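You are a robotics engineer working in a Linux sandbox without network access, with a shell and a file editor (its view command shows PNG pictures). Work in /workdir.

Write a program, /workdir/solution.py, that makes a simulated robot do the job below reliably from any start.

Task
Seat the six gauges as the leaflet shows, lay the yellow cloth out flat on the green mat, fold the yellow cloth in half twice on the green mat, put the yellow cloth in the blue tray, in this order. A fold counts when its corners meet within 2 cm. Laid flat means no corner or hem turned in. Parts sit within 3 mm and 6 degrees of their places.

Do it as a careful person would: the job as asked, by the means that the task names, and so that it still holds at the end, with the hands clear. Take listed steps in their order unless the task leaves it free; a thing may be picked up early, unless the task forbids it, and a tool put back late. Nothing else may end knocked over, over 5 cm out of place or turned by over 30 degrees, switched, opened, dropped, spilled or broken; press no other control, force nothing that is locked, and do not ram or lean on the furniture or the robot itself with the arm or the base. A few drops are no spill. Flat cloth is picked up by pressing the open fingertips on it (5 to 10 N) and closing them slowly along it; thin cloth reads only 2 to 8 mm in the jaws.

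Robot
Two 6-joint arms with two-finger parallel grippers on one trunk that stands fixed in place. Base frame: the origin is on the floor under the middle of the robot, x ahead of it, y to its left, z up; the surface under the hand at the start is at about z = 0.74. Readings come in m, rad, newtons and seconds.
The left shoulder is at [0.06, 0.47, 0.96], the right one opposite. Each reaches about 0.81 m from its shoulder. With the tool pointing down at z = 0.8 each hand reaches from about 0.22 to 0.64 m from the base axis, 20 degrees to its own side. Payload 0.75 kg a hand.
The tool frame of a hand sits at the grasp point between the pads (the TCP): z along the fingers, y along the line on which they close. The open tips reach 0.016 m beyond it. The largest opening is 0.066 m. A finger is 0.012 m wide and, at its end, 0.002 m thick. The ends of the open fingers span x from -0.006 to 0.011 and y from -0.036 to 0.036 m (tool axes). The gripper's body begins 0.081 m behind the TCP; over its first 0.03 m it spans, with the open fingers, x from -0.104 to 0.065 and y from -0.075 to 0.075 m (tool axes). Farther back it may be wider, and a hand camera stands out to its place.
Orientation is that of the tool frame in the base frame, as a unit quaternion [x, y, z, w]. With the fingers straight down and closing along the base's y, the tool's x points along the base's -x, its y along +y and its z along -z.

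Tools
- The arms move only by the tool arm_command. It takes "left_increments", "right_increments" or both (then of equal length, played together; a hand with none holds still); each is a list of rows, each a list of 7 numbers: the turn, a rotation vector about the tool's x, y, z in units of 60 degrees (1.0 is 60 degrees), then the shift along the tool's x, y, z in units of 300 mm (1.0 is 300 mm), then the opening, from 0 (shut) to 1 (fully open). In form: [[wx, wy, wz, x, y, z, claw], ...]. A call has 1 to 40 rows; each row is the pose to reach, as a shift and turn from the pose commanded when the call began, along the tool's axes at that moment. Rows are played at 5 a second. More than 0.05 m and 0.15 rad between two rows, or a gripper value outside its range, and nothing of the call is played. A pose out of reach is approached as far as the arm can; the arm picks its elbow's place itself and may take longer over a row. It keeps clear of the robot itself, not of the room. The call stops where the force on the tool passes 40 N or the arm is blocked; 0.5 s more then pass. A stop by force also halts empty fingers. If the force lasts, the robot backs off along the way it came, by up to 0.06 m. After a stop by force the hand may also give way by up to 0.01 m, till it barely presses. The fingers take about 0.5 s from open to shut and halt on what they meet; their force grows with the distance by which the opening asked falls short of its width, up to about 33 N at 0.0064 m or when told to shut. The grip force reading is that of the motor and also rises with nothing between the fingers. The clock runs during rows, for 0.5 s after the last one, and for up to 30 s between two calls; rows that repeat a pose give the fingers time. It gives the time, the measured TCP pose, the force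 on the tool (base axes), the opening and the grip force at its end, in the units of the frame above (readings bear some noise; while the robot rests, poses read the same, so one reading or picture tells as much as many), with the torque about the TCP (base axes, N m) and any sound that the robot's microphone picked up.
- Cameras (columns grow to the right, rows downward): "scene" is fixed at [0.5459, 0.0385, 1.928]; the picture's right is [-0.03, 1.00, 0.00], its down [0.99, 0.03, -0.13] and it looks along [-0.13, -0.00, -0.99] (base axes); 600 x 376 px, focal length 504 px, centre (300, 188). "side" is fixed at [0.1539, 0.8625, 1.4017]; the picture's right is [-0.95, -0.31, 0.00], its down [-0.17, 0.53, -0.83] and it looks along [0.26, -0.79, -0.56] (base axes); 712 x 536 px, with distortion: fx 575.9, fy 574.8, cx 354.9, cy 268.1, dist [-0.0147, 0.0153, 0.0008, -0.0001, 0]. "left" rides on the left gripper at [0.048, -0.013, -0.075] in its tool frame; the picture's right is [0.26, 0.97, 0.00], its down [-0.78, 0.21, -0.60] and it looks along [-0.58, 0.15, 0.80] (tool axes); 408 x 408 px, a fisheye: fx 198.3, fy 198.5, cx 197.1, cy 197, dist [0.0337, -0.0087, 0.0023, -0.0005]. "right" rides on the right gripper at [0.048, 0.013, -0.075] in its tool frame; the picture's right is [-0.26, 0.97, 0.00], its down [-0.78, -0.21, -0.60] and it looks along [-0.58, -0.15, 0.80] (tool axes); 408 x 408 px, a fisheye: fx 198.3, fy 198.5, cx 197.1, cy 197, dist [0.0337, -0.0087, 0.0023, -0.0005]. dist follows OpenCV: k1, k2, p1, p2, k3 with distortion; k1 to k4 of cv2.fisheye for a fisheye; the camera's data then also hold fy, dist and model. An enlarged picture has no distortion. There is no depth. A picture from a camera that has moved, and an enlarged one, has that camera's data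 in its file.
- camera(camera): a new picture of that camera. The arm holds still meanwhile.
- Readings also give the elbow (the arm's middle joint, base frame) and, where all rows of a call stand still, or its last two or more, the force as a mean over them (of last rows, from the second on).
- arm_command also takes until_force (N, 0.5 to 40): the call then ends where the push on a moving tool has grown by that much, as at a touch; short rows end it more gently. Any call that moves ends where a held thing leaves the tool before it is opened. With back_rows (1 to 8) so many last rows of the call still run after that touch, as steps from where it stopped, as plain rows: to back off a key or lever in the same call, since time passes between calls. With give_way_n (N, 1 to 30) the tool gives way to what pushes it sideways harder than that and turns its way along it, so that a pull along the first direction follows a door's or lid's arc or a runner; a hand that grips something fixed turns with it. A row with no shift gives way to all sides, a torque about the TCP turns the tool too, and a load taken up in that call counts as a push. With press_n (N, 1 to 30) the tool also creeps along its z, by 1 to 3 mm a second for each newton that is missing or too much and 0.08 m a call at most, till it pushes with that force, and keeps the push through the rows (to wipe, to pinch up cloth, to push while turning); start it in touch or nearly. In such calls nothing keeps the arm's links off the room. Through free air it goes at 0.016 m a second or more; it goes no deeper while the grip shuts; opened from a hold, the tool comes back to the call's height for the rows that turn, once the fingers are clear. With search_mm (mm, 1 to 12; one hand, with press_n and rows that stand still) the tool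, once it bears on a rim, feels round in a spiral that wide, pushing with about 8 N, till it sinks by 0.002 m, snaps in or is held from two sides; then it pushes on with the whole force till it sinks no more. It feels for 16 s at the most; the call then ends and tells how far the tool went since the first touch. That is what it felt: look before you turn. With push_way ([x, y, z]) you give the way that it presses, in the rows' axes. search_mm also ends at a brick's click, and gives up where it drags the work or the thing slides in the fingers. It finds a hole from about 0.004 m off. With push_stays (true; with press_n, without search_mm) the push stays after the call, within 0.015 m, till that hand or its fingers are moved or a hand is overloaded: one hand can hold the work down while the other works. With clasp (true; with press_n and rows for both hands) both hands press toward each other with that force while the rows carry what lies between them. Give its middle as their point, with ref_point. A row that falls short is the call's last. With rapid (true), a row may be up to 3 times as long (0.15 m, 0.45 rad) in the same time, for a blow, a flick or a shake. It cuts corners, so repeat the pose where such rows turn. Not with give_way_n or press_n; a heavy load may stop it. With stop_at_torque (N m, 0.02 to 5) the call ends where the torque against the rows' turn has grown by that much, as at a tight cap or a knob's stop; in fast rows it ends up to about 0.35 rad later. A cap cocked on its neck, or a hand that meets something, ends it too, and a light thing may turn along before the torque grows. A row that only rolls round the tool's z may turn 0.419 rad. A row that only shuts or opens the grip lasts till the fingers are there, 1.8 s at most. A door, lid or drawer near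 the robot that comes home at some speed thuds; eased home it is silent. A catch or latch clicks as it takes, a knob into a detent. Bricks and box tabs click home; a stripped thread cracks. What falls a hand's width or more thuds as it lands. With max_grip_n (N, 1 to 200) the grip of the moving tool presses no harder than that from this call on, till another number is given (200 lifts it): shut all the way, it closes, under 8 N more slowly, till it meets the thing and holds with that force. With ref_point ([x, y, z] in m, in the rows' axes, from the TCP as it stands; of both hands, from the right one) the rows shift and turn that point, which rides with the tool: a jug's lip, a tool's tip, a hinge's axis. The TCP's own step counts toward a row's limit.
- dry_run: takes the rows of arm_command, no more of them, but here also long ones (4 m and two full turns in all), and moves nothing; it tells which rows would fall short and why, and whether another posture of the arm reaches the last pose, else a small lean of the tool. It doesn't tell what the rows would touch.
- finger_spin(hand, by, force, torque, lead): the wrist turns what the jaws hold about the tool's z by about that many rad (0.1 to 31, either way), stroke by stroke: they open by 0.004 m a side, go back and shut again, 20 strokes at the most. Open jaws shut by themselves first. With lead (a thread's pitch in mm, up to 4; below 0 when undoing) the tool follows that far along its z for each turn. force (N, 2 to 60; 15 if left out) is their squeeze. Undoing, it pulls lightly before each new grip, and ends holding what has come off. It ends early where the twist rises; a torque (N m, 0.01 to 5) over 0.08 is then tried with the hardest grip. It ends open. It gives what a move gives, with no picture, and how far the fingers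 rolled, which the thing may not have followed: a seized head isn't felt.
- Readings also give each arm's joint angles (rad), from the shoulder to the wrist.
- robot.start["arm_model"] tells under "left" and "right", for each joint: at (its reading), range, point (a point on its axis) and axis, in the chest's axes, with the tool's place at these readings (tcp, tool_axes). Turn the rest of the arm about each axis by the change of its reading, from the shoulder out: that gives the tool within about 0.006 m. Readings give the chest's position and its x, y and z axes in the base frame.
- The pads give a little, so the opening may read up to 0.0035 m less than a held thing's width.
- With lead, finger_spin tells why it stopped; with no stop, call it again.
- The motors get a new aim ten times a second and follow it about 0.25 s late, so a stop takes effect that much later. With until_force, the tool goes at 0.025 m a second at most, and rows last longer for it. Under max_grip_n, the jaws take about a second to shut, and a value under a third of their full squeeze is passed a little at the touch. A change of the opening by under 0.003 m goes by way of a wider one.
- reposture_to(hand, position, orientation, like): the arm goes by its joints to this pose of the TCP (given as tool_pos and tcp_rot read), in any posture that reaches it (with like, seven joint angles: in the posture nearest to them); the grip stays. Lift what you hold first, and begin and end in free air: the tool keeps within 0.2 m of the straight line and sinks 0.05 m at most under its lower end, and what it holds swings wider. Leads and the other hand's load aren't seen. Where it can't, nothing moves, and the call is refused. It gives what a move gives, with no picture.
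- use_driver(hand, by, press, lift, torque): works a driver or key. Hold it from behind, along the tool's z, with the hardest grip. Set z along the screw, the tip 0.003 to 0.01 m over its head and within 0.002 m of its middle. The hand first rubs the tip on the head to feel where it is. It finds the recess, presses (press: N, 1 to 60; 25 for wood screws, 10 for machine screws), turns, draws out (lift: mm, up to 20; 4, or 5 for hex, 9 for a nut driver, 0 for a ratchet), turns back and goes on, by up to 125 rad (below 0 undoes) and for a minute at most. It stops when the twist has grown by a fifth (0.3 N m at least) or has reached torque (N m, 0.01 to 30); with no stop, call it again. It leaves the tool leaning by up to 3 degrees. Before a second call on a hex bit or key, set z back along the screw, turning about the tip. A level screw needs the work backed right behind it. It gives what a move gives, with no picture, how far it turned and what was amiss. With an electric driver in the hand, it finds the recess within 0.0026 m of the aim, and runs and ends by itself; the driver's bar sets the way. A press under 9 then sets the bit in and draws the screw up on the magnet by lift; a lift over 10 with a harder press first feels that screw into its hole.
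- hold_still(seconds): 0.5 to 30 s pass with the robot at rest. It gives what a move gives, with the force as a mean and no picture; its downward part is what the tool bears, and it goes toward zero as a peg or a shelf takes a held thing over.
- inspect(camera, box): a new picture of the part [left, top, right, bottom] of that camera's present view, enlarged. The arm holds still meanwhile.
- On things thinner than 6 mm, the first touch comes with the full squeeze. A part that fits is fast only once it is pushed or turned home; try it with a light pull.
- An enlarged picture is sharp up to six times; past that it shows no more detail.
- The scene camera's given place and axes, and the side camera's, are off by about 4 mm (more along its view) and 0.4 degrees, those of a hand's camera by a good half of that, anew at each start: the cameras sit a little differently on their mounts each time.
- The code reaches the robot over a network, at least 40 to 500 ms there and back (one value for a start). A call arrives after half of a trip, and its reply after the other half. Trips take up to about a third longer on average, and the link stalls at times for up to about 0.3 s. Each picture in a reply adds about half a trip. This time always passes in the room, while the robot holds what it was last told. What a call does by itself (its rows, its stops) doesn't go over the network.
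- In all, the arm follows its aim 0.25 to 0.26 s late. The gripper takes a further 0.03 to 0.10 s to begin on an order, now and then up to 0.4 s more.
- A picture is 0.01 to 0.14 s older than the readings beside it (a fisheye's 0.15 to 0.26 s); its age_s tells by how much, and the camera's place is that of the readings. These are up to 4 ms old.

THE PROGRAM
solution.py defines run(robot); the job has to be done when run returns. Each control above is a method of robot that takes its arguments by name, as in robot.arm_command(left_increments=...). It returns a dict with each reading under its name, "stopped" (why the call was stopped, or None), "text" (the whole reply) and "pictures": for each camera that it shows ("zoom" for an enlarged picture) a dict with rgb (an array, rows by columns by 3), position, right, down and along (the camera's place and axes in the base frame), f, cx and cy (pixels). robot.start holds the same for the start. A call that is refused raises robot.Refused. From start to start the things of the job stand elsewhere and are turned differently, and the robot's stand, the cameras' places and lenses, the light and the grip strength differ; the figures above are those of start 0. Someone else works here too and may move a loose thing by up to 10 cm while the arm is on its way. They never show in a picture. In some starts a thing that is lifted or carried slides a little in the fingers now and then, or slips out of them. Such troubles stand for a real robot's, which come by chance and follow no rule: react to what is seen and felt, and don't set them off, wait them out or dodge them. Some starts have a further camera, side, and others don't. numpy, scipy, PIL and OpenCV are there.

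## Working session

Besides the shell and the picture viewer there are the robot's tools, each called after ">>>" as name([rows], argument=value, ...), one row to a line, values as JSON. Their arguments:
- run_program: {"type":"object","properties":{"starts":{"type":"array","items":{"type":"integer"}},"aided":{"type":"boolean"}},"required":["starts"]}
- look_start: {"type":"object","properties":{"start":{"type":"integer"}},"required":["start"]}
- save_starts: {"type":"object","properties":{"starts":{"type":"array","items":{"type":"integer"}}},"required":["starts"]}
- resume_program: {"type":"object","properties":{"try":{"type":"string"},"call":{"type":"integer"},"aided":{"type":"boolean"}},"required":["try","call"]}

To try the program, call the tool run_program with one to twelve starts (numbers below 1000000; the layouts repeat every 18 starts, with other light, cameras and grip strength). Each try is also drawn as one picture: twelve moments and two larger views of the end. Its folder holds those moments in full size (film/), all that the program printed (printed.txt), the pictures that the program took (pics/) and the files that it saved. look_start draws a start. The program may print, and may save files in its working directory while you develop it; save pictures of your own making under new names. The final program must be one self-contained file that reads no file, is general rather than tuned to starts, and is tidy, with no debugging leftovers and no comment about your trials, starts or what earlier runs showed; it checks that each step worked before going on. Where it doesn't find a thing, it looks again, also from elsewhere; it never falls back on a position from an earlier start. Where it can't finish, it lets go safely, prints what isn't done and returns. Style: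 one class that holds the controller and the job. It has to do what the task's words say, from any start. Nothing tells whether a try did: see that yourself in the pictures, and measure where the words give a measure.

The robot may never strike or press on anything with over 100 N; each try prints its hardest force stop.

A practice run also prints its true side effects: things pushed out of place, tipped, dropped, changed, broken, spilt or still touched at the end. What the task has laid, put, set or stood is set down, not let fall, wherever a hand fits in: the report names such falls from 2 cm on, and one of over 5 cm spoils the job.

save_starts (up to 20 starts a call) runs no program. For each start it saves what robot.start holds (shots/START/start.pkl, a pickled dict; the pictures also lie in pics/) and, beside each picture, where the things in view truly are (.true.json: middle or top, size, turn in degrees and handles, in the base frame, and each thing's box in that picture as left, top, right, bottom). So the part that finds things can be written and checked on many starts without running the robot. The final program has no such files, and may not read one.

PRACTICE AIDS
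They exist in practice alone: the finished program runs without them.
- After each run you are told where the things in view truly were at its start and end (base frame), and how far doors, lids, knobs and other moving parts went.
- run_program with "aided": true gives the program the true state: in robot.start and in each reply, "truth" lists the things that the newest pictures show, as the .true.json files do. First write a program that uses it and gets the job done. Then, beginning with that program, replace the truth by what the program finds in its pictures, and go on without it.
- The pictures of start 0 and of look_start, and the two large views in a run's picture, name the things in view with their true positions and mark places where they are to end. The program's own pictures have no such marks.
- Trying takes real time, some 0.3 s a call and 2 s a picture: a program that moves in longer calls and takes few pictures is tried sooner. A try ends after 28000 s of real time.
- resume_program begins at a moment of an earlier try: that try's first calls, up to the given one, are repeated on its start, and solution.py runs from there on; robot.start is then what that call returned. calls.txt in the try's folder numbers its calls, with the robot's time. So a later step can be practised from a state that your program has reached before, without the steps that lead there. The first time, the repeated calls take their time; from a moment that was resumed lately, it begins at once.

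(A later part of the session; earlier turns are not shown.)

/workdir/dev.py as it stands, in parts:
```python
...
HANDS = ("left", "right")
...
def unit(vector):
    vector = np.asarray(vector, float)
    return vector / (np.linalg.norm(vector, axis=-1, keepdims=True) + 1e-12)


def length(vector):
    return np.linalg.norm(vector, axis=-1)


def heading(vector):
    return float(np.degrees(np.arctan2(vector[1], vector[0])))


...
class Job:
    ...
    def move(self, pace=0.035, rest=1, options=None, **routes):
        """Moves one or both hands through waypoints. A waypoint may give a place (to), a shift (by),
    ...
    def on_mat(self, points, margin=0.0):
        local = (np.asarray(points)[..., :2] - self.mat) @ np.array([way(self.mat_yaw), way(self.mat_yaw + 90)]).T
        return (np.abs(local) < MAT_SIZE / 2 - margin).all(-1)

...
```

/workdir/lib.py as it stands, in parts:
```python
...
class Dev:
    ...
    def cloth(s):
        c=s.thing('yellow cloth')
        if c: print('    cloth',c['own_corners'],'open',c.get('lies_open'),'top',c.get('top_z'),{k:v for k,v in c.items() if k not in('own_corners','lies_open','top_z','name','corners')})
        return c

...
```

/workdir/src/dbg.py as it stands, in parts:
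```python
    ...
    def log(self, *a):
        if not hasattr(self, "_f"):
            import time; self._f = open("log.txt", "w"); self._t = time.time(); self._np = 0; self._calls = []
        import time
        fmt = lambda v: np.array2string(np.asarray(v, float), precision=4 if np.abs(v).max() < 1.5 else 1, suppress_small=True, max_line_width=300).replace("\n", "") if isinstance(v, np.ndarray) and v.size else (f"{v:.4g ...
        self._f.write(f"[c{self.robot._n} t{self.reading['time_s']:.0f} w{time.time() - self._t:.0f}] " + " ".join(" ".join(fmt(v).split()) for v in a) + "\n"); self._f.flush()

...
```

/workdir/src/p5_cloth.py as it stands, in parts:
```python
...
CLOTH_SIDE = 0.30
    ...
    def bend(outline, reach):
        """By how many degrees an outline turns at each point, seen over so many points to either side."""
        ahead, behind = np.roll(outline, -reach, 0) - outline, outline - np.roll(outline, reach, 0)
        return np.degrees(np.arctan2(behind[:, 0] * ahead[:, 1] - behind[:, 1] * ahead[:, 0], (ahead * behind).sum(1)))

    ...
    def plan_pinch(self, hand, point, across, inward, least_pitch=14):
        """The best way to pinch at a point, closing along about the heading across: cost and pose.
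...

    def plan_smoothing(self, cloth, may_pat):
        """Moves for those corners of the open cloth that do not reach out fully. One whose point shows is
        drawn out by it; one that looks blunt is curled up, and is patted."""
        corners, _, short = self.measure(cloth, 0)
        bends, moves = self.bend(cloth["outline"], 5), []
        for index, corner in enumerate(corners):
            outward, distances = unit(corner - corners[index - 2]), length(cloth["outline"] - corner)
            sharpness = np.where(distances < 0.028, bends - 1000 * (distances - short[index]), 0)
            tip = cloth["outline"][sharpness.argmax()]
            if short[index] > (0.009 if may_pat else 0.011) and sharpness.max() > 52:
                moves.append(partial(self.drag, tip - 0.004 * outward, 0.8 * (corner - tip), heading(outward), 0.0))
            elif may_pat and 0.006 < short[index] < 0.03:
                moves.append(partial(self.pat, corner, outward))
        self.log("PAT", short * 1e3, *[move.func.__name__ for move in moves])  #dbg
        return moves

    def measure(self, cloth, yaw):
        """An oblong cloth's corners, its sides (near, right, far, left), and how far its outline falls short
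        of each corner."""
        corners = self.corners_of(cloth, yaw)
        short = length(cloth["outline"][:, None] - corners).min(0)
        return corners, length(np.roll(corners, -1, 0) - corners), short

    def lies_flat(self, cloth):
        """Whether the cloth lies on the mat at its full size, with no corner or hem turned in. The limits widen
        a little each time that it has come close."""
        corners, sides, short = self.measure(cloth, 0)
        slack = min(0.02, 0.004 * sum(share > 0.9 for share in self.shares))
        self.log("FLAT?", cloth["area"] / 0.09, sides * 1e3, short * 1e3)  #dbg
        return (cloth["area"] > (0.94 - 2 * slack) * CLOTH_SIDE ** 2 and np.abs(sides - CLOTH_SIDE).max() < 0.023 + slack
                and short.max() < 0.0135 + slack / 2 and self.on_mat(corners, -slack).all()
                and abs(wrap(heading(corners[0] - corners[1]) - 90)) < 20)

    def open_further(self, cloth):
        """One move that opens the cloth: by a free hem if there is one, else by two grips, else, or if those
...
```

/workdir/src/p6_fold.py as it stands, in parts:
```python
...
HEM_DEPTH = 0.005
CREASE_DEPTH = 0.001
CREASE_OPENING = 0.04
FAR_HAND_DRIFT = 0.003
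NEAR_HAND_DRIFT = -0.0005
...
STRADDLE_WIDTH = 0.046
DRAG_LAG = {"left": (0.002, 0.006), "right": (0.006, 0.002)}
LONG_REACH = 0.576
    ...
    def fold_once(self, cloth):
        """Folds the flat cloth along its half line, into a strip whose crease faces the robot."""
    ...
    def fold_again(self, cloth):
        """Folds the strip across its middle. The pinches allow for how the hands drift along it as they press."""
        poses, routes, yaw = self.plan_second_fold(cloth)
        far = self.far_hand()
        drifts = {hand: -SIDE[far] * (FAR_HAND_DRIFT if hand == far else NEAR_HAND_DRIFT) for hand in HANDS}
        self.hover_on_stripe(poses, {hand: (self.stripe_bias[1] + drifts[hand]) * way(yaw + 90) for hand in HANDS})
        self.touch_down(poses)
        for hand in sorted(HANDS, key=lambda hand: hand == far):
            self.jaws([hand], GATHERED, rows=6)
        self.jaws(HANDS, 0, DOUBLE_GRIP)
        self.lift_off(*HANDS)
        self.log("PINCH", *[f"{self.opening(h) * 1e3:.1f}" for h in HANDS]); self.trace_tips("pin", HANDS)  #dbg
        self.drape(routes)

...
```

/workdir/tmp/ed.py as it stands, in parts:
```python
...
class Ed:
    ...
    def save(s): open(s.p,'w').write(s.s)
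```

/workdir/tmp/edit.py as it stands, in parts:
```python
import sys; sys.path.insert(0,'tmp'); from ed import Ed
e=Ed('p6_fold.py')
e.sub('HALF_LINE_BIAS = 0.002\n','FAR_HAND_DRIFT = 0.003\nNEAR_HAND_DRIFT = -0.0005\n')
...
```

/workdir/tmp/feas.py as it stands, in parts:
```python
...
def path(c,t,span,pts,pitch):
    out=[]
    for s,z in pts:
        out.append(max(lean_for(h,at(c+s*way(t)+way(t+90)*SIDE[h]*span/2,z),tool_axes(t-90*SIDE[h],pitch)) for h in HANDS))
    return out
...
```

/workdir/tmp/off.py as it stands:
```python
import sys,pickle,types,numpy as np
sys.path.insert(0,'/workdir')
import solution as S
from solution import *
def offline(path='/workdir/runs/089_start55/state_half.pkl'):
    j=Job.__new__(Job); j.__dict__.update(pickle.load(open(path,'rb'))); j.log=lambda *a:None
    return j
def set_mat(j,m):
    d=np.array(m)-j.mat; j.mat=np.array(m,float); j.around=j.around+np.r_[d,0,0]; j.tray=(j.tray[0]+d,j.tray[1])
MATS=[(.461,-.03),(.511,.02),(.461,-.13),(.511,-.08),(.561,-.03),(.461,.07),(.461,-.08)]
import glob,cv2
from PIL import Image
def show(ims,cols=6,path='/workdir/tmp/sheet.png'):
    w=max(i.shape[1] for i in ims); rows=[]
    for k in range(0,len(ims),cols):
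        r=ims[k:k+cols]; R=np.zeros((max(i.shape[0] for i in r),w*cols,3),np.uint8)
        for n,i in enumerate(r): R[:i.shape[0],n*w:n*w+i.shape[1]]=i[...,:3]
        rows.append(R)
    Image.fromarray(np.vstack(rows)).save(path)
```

```bash
cd /workdir; cat src/p7_job.py; cat src/p0_head.py; cat build.py
```

```text
#BEGIN CONSTANTS
LAST_REFOLD_TIME = 2700
TIME_LIMIT = 3500
MOST_SETBACKS = 12
#END CONSTANTS
    # ---------------------------------------------------------------- the job

    def is_strip(self, cloth):
        """Whether the cloth lies on the mat as a strip of half its size, with its long sides across the robot's view."""
        corners, sides, short = self.measure(cloth, 0)
        self.log("STRIP?", cloth["area"] / 0.09, sides * 1e3, short * 1e3)  #dbg
        return (0.45 < cloth["area"] / CLOTH_SIDE ** 2 < 0.58 and np.abs(sides[::2] - CLOTH_SIDE).max() < 0.025
                and np.abs(sides[1::2] - 0.155).max() < 0.025 and short.max() < 0.025
                and abs(wrap(heading(corners[0] - corners[1]) - 90)) < 20)

    def is_quarter(self, cloth):
        """Whether the cloth lies folded to a square of a quarter of its size."""
        corners, sides, short = self.measure(cloth, self.quarter_facing(cloth))
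        self.log("QUARTER?", cloth["area"] / 0.09, sides * 1e3, short * 1e3)  #dbg
        return 0.2 < cloth["area"] / CLOTH_SIDE ** 2 < 0.3 and np.abs(sides - 0.15).max() < 0.035 and short.max() < 0.03

    def in_tray(self, cloth):
        middle, yaw = self.tray
        return np.abs((cloth["outline"] - middle) @ np.array([way(yaw), way(yaw + 90)]).T).max() < TRAY_SIDE / 2 - 0.003

    def work_on_strip(self, cloth):
        """Evens the strip's layers, or folds it again once they are even."""
        self.touch_ups += 1
        shorts, aside = self.layer_offsets(cloth)
        misfit = max(abs(shorts.mean() - HEM_STEP) / 0.003, np.ptp(shorts) / 0.008, abs(aside) / 0.007)
        if misfit < 0.8 + 0.2 * self.touch_ups:
            self.fold_again(cloth)
            self.folds, self.touch_ups = 2, 0
        else:
            self.slide_layer(cloth, shorts, aside)

    def is_neat(self, cloth, cross, axes, offset):
        """Whether the quarter's layers lie close enough together to go on with it. The limits widen a little with each refold."""
        strays = np.abs(np.linalg.solve(axes.T, (self.find_stripes(cloth)[0] - cross).T)).min(0) > 0.008
        short = self.measure(cloth, self.quarter_facing(cloth))[2]
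        misfit = max(length(offset) / (0.023 - 0.003 * self.touch_ups), self.stowed * offset.max() / 0.0085,
                     short.max() / 0.018, strays.mean() / (0.3 + 0.05 * self.touch_ups))
        self.log("NEAT?", misfit, length(offset) * 1e3, short.max() * 1e3, strays.mean())  #dbg
        return misfit < 1 + 0.1 * self.refolds or self.reading["time_s"] > LAST_REFOLD_TIME

    def work_on_quarter(self, cloth):
        """Evens the quarter's halves, allowing for the lag of the lower one on its way to the tray, pats its tip,
        and puts it away. Returns False, without a move, if its layers lie too far apart for that."""
        self.touch_ups += 1
        if self.patted:
            self.half_offset(cloth)  #dbg
            self.put_away(cloth)
            return True
        cross, axes, offset = self.half_offset(cloth)
        if not self.stowed:
            offset += DRAG_LAG[self.far_hand()]
        if not self.is_neat(cloth, cross, axes, offset):
            self.refolds += 1
            return False
        if length(offset) > 0.0065 + 0.0015 * self.touch_ups and self.touch_ups < 4 and not self.stowed:
            self.log("SLIDE")  #dbg
            self.drag(cross + [0.02, 0.035] @ axes, 1.1 * offset @ axes, heading(axes[1]), PINCH_OPENING / MAX_OPENING, 0.005)
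        else:
            self.patted = True
            self.pat(*self.quarter_corners(cloth)[0], 0.006)
        return True

    def work_on_open_cloth(self, cloth):
        """Smooths the corners of a cloth that is nearly flat, folds one that is flat, and opens any other further."""
        self.touch_ups += 1
        moves = self.plan_smoothing(cloth, self.touch_ups == 1) if cloth["area"] > 0.91 * CLOTH_SIDE ** 2 and self.touch_ups < 4 else []
        for move in moves:
            self.park(move())
        if moves:
            return
        self.touch_ups = 0
        if self.lies_flat(cloth) and self.setbacks < 3:
            self.fold_once(cloth)
            self.folds, self.shares = 1, []
        else:
            self.open_further(cloth)

    def work_on_cloth(self, cloth):
        """Makes the next move with the cloth as it lies now; a fold that has come out badly is undone.
        Returns whether the cloth is done."""
        if self.stowed != self.in_tray(cloth):
            self.stowed, self.patted, self.touch_ups = not self.stowed, False, 0
        if self.folds == 2 and self.is_quarter(cloth):
            if self.stowed and self.patted:
                return True
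            if self.touch_ups < 8 and self.work_on_quarter(cloth):
                return False
        if self.folds == 1 and self.touch_ups < 6 and self.is_strip(cloth):
            self.work_on_strip(cloth)
            return False
        if self.folds:
            self.folds, self.patted, self.touch_ups = 0, False, 0
        self.work_on_open_cloth(cloth)
        return False

    def do_cloth(self):
        """Lays the cloth flat, folds it twice and puts it into the tray, with a look before each move."""
        while self.reading["time_s"] < TIME_LIMIT and self.setbacks <= MOST_SETBACKS:
            try:
                cloth = self.look_at_cloth()
                self.trace_cloth(f"n{self.robot._n}f{self.folds}", cloth)  #dbg
                if self.work_on_cloth(cloth):
                    return
                self.setbacks = 0
            except self.mishaps as trouble:
                print("Trying again:", trouble)
                self.log("TROUBLE", trouble)  #dbg
                with contextlib.suppress(*self.mishaps):
                    self.recover_cloth()
                self.setbacks += 1
        raise Trouble("the yellow cloth is not folded and in the tray")

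    def persist(self, step):
        """Does a step that only looks, up to three times until it works."""
        for _ in range(2):
            try:
                return step()
            except self.mishaps as trouble:
                print("Looking again:", trouble)
                self.log("TROUBLE look", trouble)  #dbg
        return step()

    def run(self):
        """Does the whole job in its order, and leaves the hands clear."""
        undone = ["seat the six gauges", "lay the yellow cloth flat, fold it twice and put it in the blue tray"]
        try:
            self.persist(self.survey)
            self.persist(self.calibrate)
            for step in self.seat_gauges, self.do_cloth:
                step()
                undone.pop(0)
        except self.mishaps as trouble:
            print("Giving up:", trouble)
            self.log("FAILED", trouble)  #dbg
            with contextlib.suppress(*self.mishaps):
                self.free_hand()
                self.recover_cloth()
        with contextlib.suppress(*self.mishaps):
            self.park(*HANDS)
        print("Not done: " + "; ".join(undone) if undone else "All done.")
"""Seats six gauges in their stand, then spreads, folds and stows the yellow cloth.

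The overhead camera makes a map of the bench. Each hand finds its true pose by matching its own
camera against that map, which also calibrates the arm. All places below are in the map's frame.
"""
import contextlib
import itertools
from collections import namedtuple
from functools import partial

import cv2
import numpy as np
from scipy import ndimage, optimize
from scipy.spatial.transform import Rotation

HANDS = ("left", "right")
SIDE = {"left": 1.0, "right": -1.0}
UP = np.array([0.0, 0.0, 1.0])

TABLE_Z = 0.74
MAT_Z = 0.743
MAT_SIZE = np.array([0.38, 0.40])
MAT_COLOUR = np.array([85.0, 130.0, 104.0])
MAP_ORIGIN = np.array([0.15, -0.80])
MAP_SHAPE = (750, 1650)
MAP_STEP = 0.001

MAX_OPENING = 0.066
TIP_LENGTH = 0.016
TIP_CORNER = 0.008
TIPS = np.array([0.002, 0.0, TIP_LENGTH])
WRIST_LENGTH = 0.2
FULL_REACH = 0.582
#CONSTANTS


class Trouble(Exception):
    """A step did not work out."""


def turn(vector):
    """Rotation matrix of a rotation vector."""
    return cv2.Rodrigues(np.asarray(vector, float))[0]


def turn_of(matrix):
    """Rotation vector of a rotation matrix."""
    return Rotation.from_matrix(matrix).as_rotvec()


def tool_axes(yaw, pitch=0.0):
    """Tool pointing down, its fingers leaning by pitch toward the heading yaw (degrees)."""
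    return turn(UP * np.radians(yaw)) @ turn([0, -np.radians(pitch), 0]) @ np.diag([-1.0, 1.0, -1.0])


def unit(vector):
    vector = np.asarray(vector, float)
    return vector / (np.linalg.norm(vector, axis=-1, keepdims=True) + 1e-12)


def length(vector):
    return np.linalg.norm(vector, axis=-1)


def heading(vector):
    return float(np.degrees(np.arctan2(vector[1], vector[0])))


def way(degrees):
    return np.array([np.cos(np.radians(degrees)), np.sin(np.radians(degrees))])


def wrap(degrees, period=360.0):
    return (degrees + period / 2) % period - period / 2


def at(xy, z):
    """Points in the plane, raised to the height z."""
    xy = np.asarray(xy, float)[..., :2]
    return np.concatenate([xy, np.broadcast_to(z, xy.shape[:-1])[..., None]], -1)


def disc(radius):
    return cv2.getStructuringElement(cv2.MORPH_ELLIPSE, (2 * radius + 1, 2 * radius + 1))


def blur(image, sigma):
    return cv2.GaussianBlur(image, (0, 0), sigma)


def largest_blob(mask):
    count, labels, stats, _ = cv2.connectedComponentsWithStats(mask.astype(np.uint8))
    return labels == 1 + stats[1:, 4].argmax() if count > 1 else np.zeros(mask.shape, bool)


def outline_of(mask):
    """The longest outer contour of a mask, as (row, column) points."""
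    contours = cv2.findContours(mask.astype(np.uint8), cv2.RETR_EXTERNAL, cv2.CHAIN_APPROX_NONE)[0]
    return max(contours, key=len)[:, 0, ::-1].astype(float)


class Job:
    """The controller of the two arms and the job that they do."""

"""build.py [final | experiment.py]"""
import sys,glob,re,os
os.chdir('/workdir')
arg=sys.argv[1] if len(sys.argv)>1 else None
parts=[open(f).read() for f in sorted(glob.glob('src/p*.py'))]
consts=''; inits=''
for i,p in enumerate(parts):
    m=re.search(r'#BEGIN CONSTANTS\n(.*?)#END CONSTANTS\n',p,re.S)
    if m: consts+='\n'+m.group(1); p=p.replace(m.group(0),'')
    parts[i]=p
src=''.join(parts).replace('#CONSTANTS\n',consts).replace('        #INIT\n',open('src/init.txt').read())
if arg=='final':
    src='\n'.join(l for l in src.split('\n') if '#dbg' not in l).rstrip()+'\n\n\ndef run(robot):\n    Job(robot).run()\n'
    open('solution.py','w').write(src)
else:
    src+=open('src/dbg.py').read()+'''
class Spy:
    def __init__(s,r): s.r=r; s.start=r.start; s.Refused=r.Refused; s._n=0; s._last=r.start
    def __getattr__(s,k):
        def f(**kw):
            s._n+=1; o=getattr(s.r,k)(**kw)
            if 'truth' in o: s._last=o
            return o
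        return f
def restore(robot,path):
    import pickle
    j=Job.__new__(Job); j.__dict__.update(pickle.load(open(path,'rb'))); j.robot=Spy(robot)
    j.seated=[BYNAME[g[0]] for g in getattr(j,'seated',[])]
    for k in ('places',): setattr(j,k,{BYNAME[g[0]]:v for g,v in getattr(j,k,{}).items()})
    j.__dict__.setdefault('offset',{h:np.zeros(3) for h in HANDS})
    return j
BYNAME={g.name:g for g in GAUGES}
import copyreg; copyreg.pickle(Gauge,lambda g:(tuple,(tuple(g),)))
cv2.setNumThreads(1)
'''
    open('dev.py','w').write(src)
    open('solution.py','w').write(src+(open(arg).read() if arg else 'def run(robot):\n    Job(Spy(robot)).run()\n'))
```

```bash
cd /workdir; sed -n 255,322p src/p5_cloth.py; cat src/init.txt; cat tmp/ed.py; cat go.sh; cat e70* | head -40
```

```text
        """How two hands will hold the cloth after these pinches: wrists splayed apart, fingers tilted outward."""
        left, right = (poses[hand]["to"] + poses[hand]["axes"] @ TIPS for hand in HANDS)
        yaw = wrap(heading(left - right) - 90)
        rolls = {hand: np.clip(wrap(heading(poses[hand]["axes"][:, 1]) - 90 - yaw + 45 * SIDE[hand]), -85, 85) - 45 * SIDE[hand]
                 for hand in HANDS}
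        axes = {hand: turn([0, -np.radians(tilt), 0]) @ turn([-np.radians(splay) * SIDE[hand], 0, 0]) @ tool_axes(rolls[hand])
                for hand in HANDS}
        return Hold((left + right)[:2] / 2, yaw, length((left - right)[:2]) - 0.005, axes)

    def abreast(self, hold, path, gap=0.022):
        """Routes for both hands with the cloth between them; a path lists their middle, height and heading."""
        routes = {hand: [self.within_reach(hand, at(middle + way(yaw + 90) * SIDE[hand] * hold.span / 2, z),
                                           turn(UP * np.radians(yaw)) @ hold.axes[hand]) for middle, z, yaw in path]
                  for hand in HANDS}
        if min(self.hand_gap([(pose["to"], pose["axes"]) for pose in pair]) for pair in zip(*routes.values())) < gap:
            raise Trouble("the hands would come too close")
        return routes

    @staticmethod
    def hang_path(hold, middle, yaw, z):
        """A path that peels the held cloth off the bench and turns it as it comes free."""
        return [(hold.middle + part * (middle - hold.middle), height, hold.yaw + turned * (yaw - hold.yaw))
                for part, height, turned in ((0.05, 0.87, 0.1), (0.2, 0.97, 0.35), (0.55, z, 0.75), (1, z, 1))]

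    @staticmethod
    def drag_path(start, end, yaw, drop, low):
        """A path that lays cloth hanging down by drop so that its lowest hem always trails."""
        travel = length(end - start)
        return [(start + unit(end - start) * (ahead * drop + dragged * (travel - drop)), max(low, MAT_Z + height * drop), yaw)
                for ahead, height, dragged in DRAG_CURVE]

    @staticmethod
    def first_feasible(plan, choices):
        """The plan for the first of these choices with which it is within reach."""
        for choice in choices:
            with contextlib.suppress(Trouble):
                return plan(choice)
        raise Trouble("the cloth cannot be laid within reach")

    def let_go(self, *hands):
        """Opens the hands and draws them off; shutting them then tells whether cloth has come along."""
        for claw in (0.5, 1.0, 1.0):
            axes = {hand: self.goal[hand][1] for hand in hands}
            self.jaws(hands, 0.016)
            self.move(rest=2, **{hand: {"claw": claw, "by": axes[hand][:, 1] * axes[hand][2, 1] * claw * 0.045, "rows": 3} for hand in hands})
            self.move(pace=0.014, rest=0, **{hand: [{"by": -0.017 * axes[hand][:, 2]}, {"by": UP * 0.055}] for hand in hands})
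            self.jaws(hands, 0)
            hands = [hand for hand in hands if self.opening(hand) > HELD_CLOTH]
            if not hands:
                return
            self.log("HOOKED", hands)  #dbg
            self.move(pace=0.02, **{hand: {"by": -UP * 0.06} for hand in hands})

    def trail(self, hand):
        """Lets the cloth hang from one hand, then draws it out across the mat toward that hand's side."""
        side, route, now = SIDE[hand], [], self.tips(hand)
        roll = np.clip(wrap(heading(self.goal[hand][1][:, 1]) - 90 - self.bearing(hand, now)), -70, 70)
        path = [at(now, max(now[2], 0.95)), at(now, 1.17)] + [
            at(self.mat + [-0.06, y * side], z) for y, z in ((-0.14, 1.17), (-0.13, 1.08), (-0.03, 0.94), (0.08, 0.81), (0.15 - 0.02 * side, 0.765))]
        for point in path:
            bearing = self.bearing(hand, point)
            route.append(self.first_feasible(lambda back: self.within_reach(hand, point - at(back * way(bearing), 0), tool_axes(bearing + roll)),
                                             np.arange(0, 0.3, 0.01)))
        self.move(rest=3, **{hand: route[:3]})
        self.move(pace=0.03, **{hand: route[3:]})
        self.let_go(hand)

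    def recover_cloth(self):
        self.scene_pose = self.mat = self.mat_yaw = self.mat_mask = self.map = None
        self.stand = self.overhead = self.outlines = self.held = None
        self.places, self.toppled, self.seated, self.missed = {}, {}, [], []
        self.tray = self.around = None
        self.tried, self.shares = [], []
        self.drawn_in = self.slipped = self.patted = self.stowed = False
        self.folds = self.touch_ups = self.refolds = self.setbacks = 0
        self.stripe_bias = np.zeros(2)
        self.mishaps = Trouble, robot.Refused, ValueError, LookupError, cv2.error
import re
class Ed:
    def __init__(s,p): s.p='/workdir/src/'+p; s.s=open(s.p).read()
    def rep(s,name,new):
        m=re.search(r'(    @staticmethod\n)?    def '+name+r'\(.*?(?=\n    def |\n    @staticmethod|\n    # -----|\Z)',s.s,re.S)
        s.s=s.s[:m.start()]+new.strip('\n')+'\n'+s.s[m.end():] if new else s.s[:m.start()]+s.s[m.end()+1:]
    def sub(s,a,b):
        assert a in s.s,a
        s.s=s.s.replace(a,b)
    def save(s): open(s.p,'w').write(s.s)
#!/bin/bash
cd /workdir; cat exp/common.py exp/$1.py > tmp/e.py; python3 build.py tmp/e.py; python3 -m py_compile solution.pycat: 'e70*': No such file or directory
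```

```bash
cd /workdir; ls; ls runs 2>/dev/null | tail -5; cat tmp/dg.py; cat tmp/qt.py; nproc
```

```text
__pycache__
bs.sh
build.py
cl.py
col.py
cs.sh
cv.py
cy.sh
dev.py
exp
fit.py
fit2.py
fit3.py
fitc.py
gl.sh
go.sh
gs.py
kin.py
last.sh
lg.sh
lib.py
loc.py
loc2.py
mv.sh
pick.py
pics
ps.sh
rs.sh
runs
sheet.py
shots
sl.sh
solution.py
src
src_bak_1300
src_bak_1400
src_bak_1500
src_bak_1550
start0
tmp
va.sh
z_0001_x.jpg
zs.py
164_start127
164_start128
164_start129
164_start130
164_start131
import sys,time; sys.path.insert(0,'tmp')
from off import *
ims=[]
def load(s,c,r=164):
    d='runs/%d_start%d/'%(r,s); j=offline(glob.glob(d+'state_n%df?.pkl'%c)[0]); P=pickle.load(open(d+'d_%04d_cloth.pkl'%c,'rb')); j.trace_mask=j.trace_pair=lambda *a:None
    return j,P['cloth'],P['truth']
if __name__=='__main__':
  for s,c in [(121,190),(121,348),(123,295),(123,180),(123,351),(124,163),(124,183),(124,357),(124,339),(124,431),(124,541),(128,251),(128,318),(128,390),(129,444),(129,502),(130,231),(130,331)]:
    j,cl,t=load(s,c); yaw=0
    co,sides,short=j.measure(cl,0)
    print(s,c,'mat',j.mat.round(3),'rel',((co-j.mat)*1e3).round().astype(int).tolist(),'yaw %.0f'%wrap(heading(co[0]-co[1])-90),'sides',(sides*1e3).round().astype(int),'short',(short*1e3).round().astype(int),'open',t['lies_open'],'z',[int((k[2]-MAT_Z)*1e3) for k in t['own_corners']])
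    im=cv2.resize(cl['image'],None,fx=.6,fy=.6); cv2.putText(im,'%d c%d'%(s,c),(3,14),0,.5,(255,0,255),1); ims.append(im)
  show(ims,6)
import glob,re,numpy as np,pickle,sys
sys.path.insert(0,'tmp'); sys.path.insert(0,'.')
from off import *
import dev
rows=[]
for d in sorted(glob.glob('runs/134_*')+glob.glob('runs/15[7]_*')+glob.glob('runs/16[23]_*')):
    for s in sorted(glob.glob(d+'/state_n*f2.pkl')):
        c=int(re.search(r'_n(\d+)f',s).group(1)); f=glob.glob(d+'/d_%04d_cloth.pkl'%c)
        if not f: continue
        P=pickle.load(open(f[0],'rb')); j=offline(s); cl=P['cloth']; j.log=lambda *a:None; j.trace_quarter=lambda *a:None
        if not hasattr(j,'stripe_bias'): j.stripe_bias=np.zeros(2)
        if not j.in_tray(cl): continue
        k=np.array(P['truth']['own_corners']); g=np.linalg.norm(k[:,None]-k,axis=2).max()*1e3; gx=np.linalg.norm(k[:,None,:2]-k[:,:2],axis=2).max()*1e3
        try:
            cross,axes,off=j.half_offset(cl)
            strays=(np.abs(np.linalg.solve(axes.T,(j.find_stripes(cl)[0]-cross).T)).min(0)>0.008).mean()
            co,sides,short=j.measure(cl,j.quarter_facing(cl))
            o=np.linalg.solve(axes.T,(cl['outline']-cross).T)
            ext=[np.percentile(o[a][(o[1-a]>0.02)&(o[a]>0.03)],90)*1e3-74.5 for a in (0,1)]
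            rows.append((gx,'%s %s c%d g%d xy%d q%d off%s ext%s short%s sides%s strays%.2f area%.3f'%(d[5:].replace('_start','/'),j.far_hand()[0],c,g,gx,j.is_quarter(cl),(off*1e3).round().astype(int),np.round(ext).astype(int),(short*1e3).round().astype(int),(sides*1e3).round().astype(int),strays,cl['area']/.09)))
        except dev.Trouble as e: rows.append((gx,'%s g%d %s'%(d,g,e)))
for r in sorted(rows): print(r[1])
2
```

```bash
cd /workdir; grep -n "def trace_quarter" -A14 src/dbg.py; for s in 120 121 122 123 125 126 127 131; do echo "== $s"; grep -E "QK|SLIDE|HALF|NEAT|STRADDLE|TRUEGAP" runs/164_start$s/printed.txt | cut -c1-170 | tail -14; done
```

```text
81:    def trace_quarter(self, cross, axes):
82-        t = self.truth("yellow cloth")
83-        if t and hasattr(self, "k0"):
84-            k, k0 = np.array(t["own_corners"]), self.k0; top = (k0[:, 1] - k0[:, 1].mean()) * SIDE[self.far_hand()] < 0
85-            k = k[[*sorted(np.flatnonzero(~top), key=lambda a: -k0[a, 2]), *sorted(np.flatnonzero(top), key=lambda a: k0[a, 2])]]
86-            K = np.linalg.solve(axes.T, (k[:, :2] - cross).T).T * 1e3 - 74.5
87-            self.log("QK", "g%d xy%d" % (length(k[:, None] - k).max() * 1e3, length(k[:, None, :2] - k[:, :2]).max() * 1e3), " ".join("(%d %d %d)" % (*a, (z - MAT_Z) * 1e3) for a, z in zip(K, k[:, 2])))
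== 120
== 121
== 122
== 123
== 125
== 126
== 127
== 131
```

```bash
cd /workdir; ls runs/164_start120 | grep -v -E "^(d_|state_|z_)" | head; for s in 120 121 122 123 125 126 127 131; do echo "== $s"; cat runs/164_start$s/*.txt runs/164_start$s/*.log 2>/dev/null | grep -E "QK|SLIDE|HALF|NEAT|STRADDLE|TRUEGAP" | cut -c1-150 | tail -14; done
```

```text
calls.pkl
calls.txt
film
film.png
log.txt
pics
printed.txt
solution.py
== 120
[c185 t324 w608] SLIDE
[c194 t338 w626] TRUEGAP 1 True False 10 10
[c194 t338 w626] HALF [-4.2 -1. ]
[c194 t338 w626] QK g10 xy10 (0 -2 1) (1 0 3) (0 7 3) (1 0 7)
[c194 t338 w626] NEAT? 0.5692 5.492 10.25 0.02589
[c203 t352 w641] TRUEGAP 2 True False 10 9
[c203 t352 w641] HALF [-3.8 -2. ]
[c203 t352 w641] QK g9 xy9 (-2 -2 1) (0 -1 3) (0 6 2) (1 1 7)
[c203 t352 w641] STRADDLE 0 0 16
[c220 t390 w703] TRUEGAP 0 True True 12 8
[c220 t390 w703] HALF [-4.9 1.4]
[c220 t390 w703] QK g11 xy8 (-3 10 3) (1 9 4) (3 9 6) (1 4 11)
[c220 t390 w703] NEAT? 0.4177 5.093 7.518 0
[c229 t405 w719] TRUEGAP 1 True True 10 9
== 121
[c488 t926 w1367] TRUEGAP 0 True False 15 8
[c488 t926 w1367] HALF [-9.3 5. ]
[c488 t926 w1367] QK g14 xy8 (-9 6 3) (-5 6 6) (-2 7 15) (-3 1 15)
[c488 t926 w1367] NEAT? 0.9394 7.763 10.28 0.3288
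[c497 t941 w1382] TRUEGAP 1 True False 15 13
[c497 t941 w1382] HALF [-9. 5.2]
[c497 t941 w1382] QK g15 xy12 (-10 6 3) (-6 5 2) (-1 6 13) (0 0 12)
[c497 t941 w1382] STRADDLE 0 0 20
[c514 t982 w1448] TRUEGAP 0 True True 20 17
[c514 t982 w1448] HALF [-3.4 1.8]
[c514 t982 w1448] QK g19 xy17 (6 -2 3) (-7 2 4) (-7 7 12) (-7 0 12)
[c514 t982 w1448] NEAT? 0.8505 3.812 15.31 0.07187
[c523 t999 w1463] TRUEGAP 1 True True 18 17
== 122
[c135 t236 w448] SLIDE
[c144 t251 w468] TRUEGAP 1 True False 35 35
[c144 t251 w468] HALF [ -2.3 -11.1]
[c144 t251 w468] QK g35 xy35 (-15 -12 1) (2 -29 3) (-14 1 1) (-5 -4 3)
[c144 t251 w468] NEAT? 0.7289 5.157 13.12 0.271
[c153 t265 w483] TRUEGAP 2 True False 36 36
[c153 t265 w483] HALF [-5.4 -9.9]
[c153 t265 w483] QK g36 xy36 (-19 -12 1) (-1 -29 2) (-19 3 1) (-6 -4 3)
[c153 t265 w483] STRADDLE 0 0 11
[c170 t300 w543] TRUEGAP 0 True True 39 39
[c170 t300 w544] HALF [-5.1 -1.1]
[c170 t300 w544] QK g38 xy38 (-23 4 2) (2 -24 4) (-15 5 3) (-7 0 5)
[c170 t300 w544] NEAT? 0.5689 5.19 10.24 0.02697
[c179 t316 w562] TRUEGAP 1 True True 39 39
== 123
[c438 t937 w1417] TRUEGAP 0 True False 25 13
[c438 t937 w1417] HALF [-6.8 0.9]
[c438 t937 w1417] QK g25 xy13 (-16 -4 1) (-9 -8 7) (-3 -2 11) (-8 -13 23)
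[c438 t937 w1417] NEAT? 0.8286 2.973 6.961 0.29
[c447 t954 w1437] TRUEGAP 1 True False 22 16
[c447 t954 w1437] HALF [-8.3 0.2]
[c447 t954 w1437] QK g22 xy15 (-20 -4 1) (-10 -7 4) (-4 -2 6) (-7 -7 19)
[c447 t954 w1437] STRADDLE 0 0 19
[c464 t996 w1501] TRUEGAP 0 True True 20 10
[c464 t996 w1501] HALF [-6.7 -3.9]
[c464 t996 w1501] QK g19 xy10 (-7 -13 2) (-1 -13 5) (-1 -5 9) (0 -10 20)
[c464 t996 w1501] NEAT? 0.4446 7.724 8.003 0
[c473 t1014 w1524] TRUEGAP 1 True True 20 10
== 125
[c292 t534 w904] TRUEGAP 0 True False 17 12
[c292 t534 w904] HALF [-5.2 -1.6]
[c292 t534 w904] QK g16 xy12 (-10 -13 3) (-8 -6 7) (-8 -1 9) (-9 -8 19)
[c292 t534 w904] NEAT? 0.6144 0.9284 9.809 0.215
[c301 t548 w920] TRUEGAP 1 True False 18 12
[c301 t548 w920] HALF [-4.6 -3.4]
[c301 t548 w920] QK g17 xy12 (-10 -14 2) (-8 -7 5) (-7 -2 6) (-7 -7 18)
[c301 t548 w920] STRADDLE 0 0 23
[c318 t586 w983] TRUEGAP 0 True True 23 16
[c318 t586 w983] HALF [-2.7 -8. ]
[c318 t586 w983] QK g22 xy16 (0 -28 2) (0 -18 5) (4 -12 7) (0 -12 18)
[c318 t586 w983] NEAT? 0.5218 8.444 9.392 0.02629
[c325 t594 w990] TRUEGAP 1 True True 23 16
== 126
[c249 t426 w759] TRUEGAP 0 True False 17 11
[c249 t426 w759] HALF [-3.7 2.5]
[c249 t426 w759] QK g16 xy10 (-4 3 1) (-1 1 7) (0 6 9) (2 -3 14)
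[c249 t426 w759] NEAT? 0.598 5.071 10.76 0.015
[c258 t440 w774] TRUEGAP 1 True False 17 12
[c258 t440 w774] HALF [-3.7 1.9]
[c258 t440 w774] QK g16 xy11 (-6 2 1) (-2 0 5) (0 5 6) (3 -2 13)
[c258 t440 w774] STRADDLE 0 0 19
[c277 t479 w828] TRUEGAP 0 True True 18 16
[c277 t479 w829] HALF [ -0.5 -11.3]
[c277 t479 w829] QK g17 xy15 (7 -12 2) (0 -7 5) (0 0 4) (-2 -2 13)
[c277 t479 w829] NEAT? 0.6019 11.34 10.83 0.1372
[c286 t494 w847] TRUEGAP 1 True True 20 16
== 127
[c147 t276 w494] SLIDE
[c156 t292 w521] TRUEGAP 1 True False 17 13
[c156 t292 w521] HALF [-7.5 -2. ]
[c156 t292 w521] QK g17 xy13 (0 -10 1) (0 1 4) (-1 0 12) (-4 1 12)
[c156 t292 w521] NEAT? 0.402 6.835 4.9 0
[c165 t308 w537] TRUEGAP 2 True False 15 13
[c165 t308 w537] HALF [-8.7 -0.6]
[c165 t308 w537] QK g14 xy13 (0 -8 1) (-1 2 3) (0 2 8) (-2 4 8)
[c165 t308 w537] STRADDLE 0 0 19
[c182 t346 w614] TRUEGAP 0 True True 12 9
[c182 t346 w614] HALF [-9. -1.1]
[c182 t346 w614] QK g12 xy9 (-2 -5 3) (1 2 5) (2 2 11) (1 3 10)
[c182 t346 w614] NEAT? 0.5215 9.042 9.388 0
[c191 t363 w633] TRUEGAP 1 True True 11 9
== 131
[c417 t867 w1369] SLIDE
[c426 t884 w1390] TRUEGAP 2 True False 27 26
[c426 t884 w1390] HALF [-4.6 -7.1]
[c426 t884 w1390] QK g26 xy25 (-8 -6 1) (-16 -28 3) (-17 -11 4) (-15 -5 15)
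[c426 t884 w1390] NEAT? 0.6612 2.823 11.9 0.05773
[c435 t900 w1406] TRUEGAP 3 True False 26 26
[c435 t900 w1406] HALF [-3.8 -6.3]
[c435 t900 w1406] QK g26 xy25 (-8 -5 1) (-16 -28 3) (-11 -8 4) (-14 -3 10)
[c435 t900 w1406] STRADDLE 0 0 23
[c452 t938 w1460] TRUEGAP 0 True True 30 28
[c452 t938 w1460] HALF [-6.3 -4.7]
[c452 t938 w1460] QK g29 xy28 (-2 -5 2) (-22 -24 4) (-8 -4 4) (-11 0 13)
[c452 t938 w1460] NEAT? 0.7585 7.879 13.65 0
[c461 t955 w1479] TRUEGAP 1 True True 30 29
```

```bash
cd /workdir; cp -r src src_bak_1625; python3 - <<'E'
import sys; sys.path.insert(0,'tmp'); from ed import Ed
e=Ed('p5_cloth.py')
e.rep('plan_smoothing','''
    def plan_smoothing(self, cloth, may_pat):
        """Moves for those corners of the open cloth that do not reach out fully. One whose point shows is drawn out
        by it; one that looks blunt is curled up, and is patted, as are the near ones, by which the cloth was held."""
        corners, _, short = self.measure(cloth, 0)
        bends, moves = self.bend(cloth["outline"], 5), []
        for index, corner in enumerate(corners):
            outward, distances = unit(corner - corners[index - 2]), length(cloth["outline"] - corner)
            if not any(self.plan_pinch(hand, corner - 0.014 * outward, heading(outward), 0, 2)[1] for hand in HANDS):
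                continue
            sharpness = np.where(distances < 0.028, bends - 1000 * (distances - short[index]), 0)
            tip = cloth["outline"][sharpness.argmax()]
            if short[index] > (0.009 if may_pat else 0.011) and sharpness.max() > 52:
                moves.append(partial(self.drag, tip - 0.004 * outward, 0.8 * (corner - tip), heading(outward), 0.0))
            elif may_pat and short[index] < 0.03 and (short[index] > 0.006 or index < 2):
                moves.append(partial(self.pat, corner, outward))
        self.log("PAT", short * 1e3, *[move.func.__name__ for move in moves])  #dbg
        return moves
''')
e.sub("self.on_mat(corners, -slack).all()","self.on_mat(corners, -0.004 - slack).all()")
e.save()
e=Ed('p6_fold.py')
e.sub("CREASE_DEPTH = 0.001","CREASE_DEPTH = 0.0025")
e.sub("FAR_HAND_DRIFT = 0.003",'FAR_HAND_DRIFT = {"left": 0.006, "right": 0.004}')
e.sub("(FAR_HAND_DRIFT if","(FAR_HAND_DRIFT[far] if")
e.sub('DRAG_LAG = {"left": (0.002, 0.006), "right": (0.006, 0.002)}','DRAG_LAG = {"left": (0.002, 0.001), "right": (0.006, -0.002)}\nSLIDE_GAIN = (1.1, 0.55)')
e.save()
e=Ed('p7_job.py')
e.sub('''(0.45 < cloth["area"] / CLOTH_SIDE ** 2 < 0.58 and np.abs(sides[::2] - CLOTH_SIDE).max() < 0.025
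                and np.abs(sides[1::2] - 0.155).max() < 0.025''','''(0.43 < cloth["area"] / CLOTH_SIDE ** 2 < 0.58 and np.abs(sides[::2] - 0.293).max() < 0.031
                and np.abs(sides[1::2] - 0.153).max() < 0.027''')
e.sub("length(offset) > 0.0065 + 0.0015 * self.touch_ups","length(offset) > 0.008 + 0.0015 * self.touch_ups")
e.sub("1.1 * offset @ axes","(SLIDE_GAIN * offset) @ axes")
e.sub('''        self.touch_ups = 0
        if self.lies_flat(cloth) and self.setbacks < 3:
            self.fold_once(cloth)
            self.folds, self.shares = 1, []
        else:
            self.open_further(cloth)
''','''        if self.lies_flat(cloth) and self.setbacks < 3:
            self.fold_once(cloth)
            self.folds, self.shares = 1, []
        else:
            self.open_further(cloth)
        self.touch_ups = 0
''')
e.save()
E
python3 build.py; for s in 122 131; do echo "== $s"; grep -E "QK|SLIDE|HALF|NEAT|STRIP|OFFS|PINCH|QUARTER|FLAT|PAT|pinched|hanging|pin " runs/164_start$s/log.txt | cut -c1-190 | tail -42; done; cat tmp/off.py
```

```text
== 122
[c28 t22 w37] FLAT? 0.1785 [205.2 157.5 188.4 25.5] [ 0.5 34.4 30.1 2.2]
[c35 t39 w71] PINCH r10.3mm/4N
[c44 t65 w126] FLAT? 0.3156 [283.5 107.8 230. 129.3] [ 2.9 32.4 20.7 0.5]
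[c52 t79 w155] PINCH l2.8mm/6N r4.4mm/4N
[c70 t108 w225] FLAT? 0.5124 [299.7 197.1 99.9 326.2] [26.1 2.1 0.8 8.1]
[c78 t125 w254] PINCH l2.1mm/2N r1.8mm/2N
[c88 t145 w283] PAT [2.6 0.9 3.1 1.3]
[c88 t145 w283] FLAT? 0.9773 [292.6 298.6 295.6 295.9] [2.6 0.9 3.1 1.3]
[c96 t160 w306] PINCH l2.8mm/4N r2.8mm/4N
[c105 t177 w336] STRIP? 0.4723 [288.9 138.1 292.4 154.7] [6.9 0.2 9.1 7.7]
[c105 t177 w336] OFFSETS [ 0. 0. -1. 0.] [-0.05 -0.45] 9.021e-14
[c115 t193 w357] STRIP? 0.4759 [289.7 143.3 290.1 151.7] [ 4.8 2.8 8.3 11.4]
[c115 t193 w357] OFFSETS [5. 6. 4. 3.] [6.1 2.9] 9.021e-14
[c124 t210 w396] PINCH 2.5 7.6
[c125 t210 w397] K pinched 0.44 [-44, 180, 1] [-29, -75, 1] [-35, -88, 3] [-44, 172, 3]
[c127 t216 w414] K hanging 0.1 [38, -20, 2] [56, 5, 43] [62, -5, 32] [17, 2, 28]
[c135 t236 w448] QUARTER? 0.2466 [141.5 136.9 165.3 153.4] [ 2.6 1.4 13.5 10.1]
[c135 t236 w448] HALF [-11.2 -3.5]
[c135 t236 w448] QK g31 xy31 (-27 -6 1) (-6 -23 2) (-21 5 1) (-9 -3 4)
[c135 t236 w448] NEAT? 0.789 9.538 13.48 0.2761
[c135 t236 w448] SLIDE
[c144 t251 w468] QUARTER? 0.2474 [143.7 131.5 167.9 157.1] [ 3.3 1.7 13.1 12.4]
[c144 t251 w468] HALF [ -2.3 -11.1]
[c144 t251 w468] QK g35 xy35 (-15 -12 1) (2 -29 3) (-14 1 1) (-5 -4 3)
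[c144 t251 w468] NEAT? 0.7289 5.157 13.12 0.271
[c153 t265 w483] QUARTER? 0.2484 [143.6 132. 168.6 156.1] [ 2.9 1.3 14.4 10.8]
[c153 t265 w483] HALF [-5.4 -9.9]
[c153 t265 w483] QK g36 xy36 (-19 -12 1) (-1 -29 2) (-19 3 1) (-6 -4 3)
[c161 t281 w503] PINCH r3.0mm/6N
[c170 t300 w543] QUARTER? 0.2339 [147.3 126. 154. 155.6] [ 5.4 5.5 0.2 10.2]
[c170 t300 w544] HALF [-5.1 -1.1]
[c170 t300 w544] QK g38 xy38 (-23 4 2) (2 -24 4) (-15 5 3) (-7 0 5)
[c170 t300 w544] NEAT? 0.5689 5.19 10.24 0.02697
[c179 t316 w562] QUARTER? 0.2342 [146.9 126.8 155.3 154.1] [5.4 5.6 0.7 9.6]
== 131
[c264 t550 w915] FLAT? 0.3165 [329.1 136.9 274.7 86.2] [ 5.9 29.7 48.4 10.4]
[c272 t567 w948] PINCH l4.7mm/5N r4.9mm/4N
[c288 t600 w1011] FLAT? 0.5672 [245.1 176.6 255.7 239.9] [16.7 17. 4.7 15.8]
[c297 t618 w1036] PINCH l2.7mm/6N r2.7mm/6N
[c308 t642 w1076] FLAT? 0.6865 [280.4 215.8 223.9 279.6] [21.1 0.7 1.9 4.5]
[c316 t661 w1105] PINCH l2.9mm/4N r2.0mm/4N
[c325 t684 w1142] PAT [ 2.8 11.9 7.8 7.5] pat pat pat
[c349 t733 w1178] PAT [ 5.1 12.2 3.8 7.8]
[c349 t733 w1178] FLAT? 0.9663 [295. 301.9 296.5 286.4] [ 5.1 12.2 3.8 7.8]
[c358 t753 w1202] PINCH l3.1mm/3N r2.9mm/3N
[c367 t771 w1233] STRIP? 0.4843 [297.6 151.4 301.1 138.1] [ 1.9 2.2 7.2 13.2]
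[c367 t771 w1233] OFFSETS [-1. -5. -1. 1.] [-3.5 0.5] -15.6
[c377 t789 w1253] STRIP? 0.4861 [294.8 145.9 299.9 147.7] [5.2 1.4 7.7 5.2]
[c377 t789 w1253] OFFSETS [-1. -1. 0. 0.] [-1.3 0.3] 5.2
[c387 t806 w1275] STRIP? 0.4871 [292.9 150.3 294.8 145.7] [ 1.5 1.4 13.3 4.7]
[c387 t806 w1275] OFFSETS [8. 7. 9. 9.] [7.3 9.3] -2.6
[c397 t827 w1306] PINCH 2.3 2.3
[c398 t827 w1307] K pinched 0.43 [-7, 147, 10] [-18, 140, 4] [-18, -107, 6] [-13, -100, 1]
[c400 t833 w1320] K hanging 0.09 [75, -53, 23] [65, -59, 31] [100, -67, 40] [91, -63, 46]
[c408 t850 w1346] QUARTER? 0.2396 [147.5 140.8 151.1 149.1] [ 5.3 10.4 8.6 3.6]
[c408 t850 w1346] HALF [-10.1 4.6]
[c408 t850 w1346] QK g20 xy19 (-17 4 3) (-31 -6 5) (-24 -5 12) (-15 -6 16)
[c408 t850 w1346] NEAT? 0.6679 13.36 10.37 0.1555
[c408 t850 w1346] SLIDE
[c417 t867 w1369] QUARTER? 0.2422 [150.2 139.8 150.2 150.5] [6. 9.8 4.4 2.5]
[c417 t867 w1369] HALF [-9.5 0.1]
[c417 t867 w1369] QK g22 xy21 (-11 -1 1) (-24 -17 3) (-21 -8 7) (-15 -6 14)
[c417 t867 w1369] NEAT? 0.5688 9.669 9.836 0.0392
[c417 t867 w1369] SLIDE
[c426 t884 w1390] QUARTER? 0.247 [151.6 141.7 152.1 152.8] [ 4.5 11.9 0.4 6. ]
[c426 t884 w1390] HALF [-4.6 -7.1]
[c426 t884 w1390] QK g26 xy25 (-8 -6 1) (-16 -28 3) (-17 -11 4) (-15 -5 15)
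[c426 t884 w1390] NEAT? 0.6612 2.823 11.9 0.05773
[c435 t900 w1406] QUARTER? 0.2471 [151.2 141.5 152.4 152.9] [ 4.9 11.7 0.8 5.7]
[c435 t900 w1406] HALF [-3.8 -6.3]
[c435 t900 w1406] QK g26 xy25 (-8 -5 1) (-16 -28 3) (-11 -8 4) (-14 -3 10)
[c443 t918 w1428] PINCH r2.9mm/6N
[c452 t938 w1460] QUARTER? 0.2298 [147.3 135.8 141.7 151.7] [ 8.5 13.7 3.8 3.1]
[c452 t938 w1460] HALF [-6.3 -4.7]
[c452 t938 w1460] QK g29 xy28 (-2 -5 2) (-22 -24 4) (-8 -4 4) (-11 0 13)
[c452 t938 w1460] NEAT? 0.7585 7.879 13.65 0
[c461 t955 w1479] QUARTER? 0.2332 [149. 137.9 143. 151.4] [ 7.1 15.9 3.5 2.6]
import sys,pickle,types,numpy as np
sys.path.insert(0,'/workdir')
import solution as S
from solution import *
def offline(path='/workdir/runs/089_start55/state_half.pkl'):
    j=Job.__new__(Job); j.__dict__.update(pickle.load(open(path,'rb'))); j.log=lambda *a:None
    return j
def set_mat(j,m):
    d=np.array(m)-j.mat; j.mat=np.array(m,float); j.around=j.around+np.r_[d,0,0]; j.tray=(j.tray[0]+d,j.tray[1])
MATS=[(.461,-.03),(.511,.02),(.461,-.13),(.511,-.08),(.561,-.03),(.461,.07),(.461,-.08)]
import glob,cv2
from PIL import Image
def show(ims,cols=6,path='/workdir/tmp/sheet.png'):
    w=max(i.shape[1] for i in ims); rows=[]
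    for k in range(0,len(ims),cols):
        r=ims[k:k+cols]; R=np.zeros((max(i.shape[0] for i in r),w*cols,3),np.uint8)
        for n,i in enumerate(r): R[:i.shape[0],n*w:n*w+i.shape[1]]=i[...,:3]
        rows.append(R)
    Image.fromarray(np.vstack(rows)).save(path)
```

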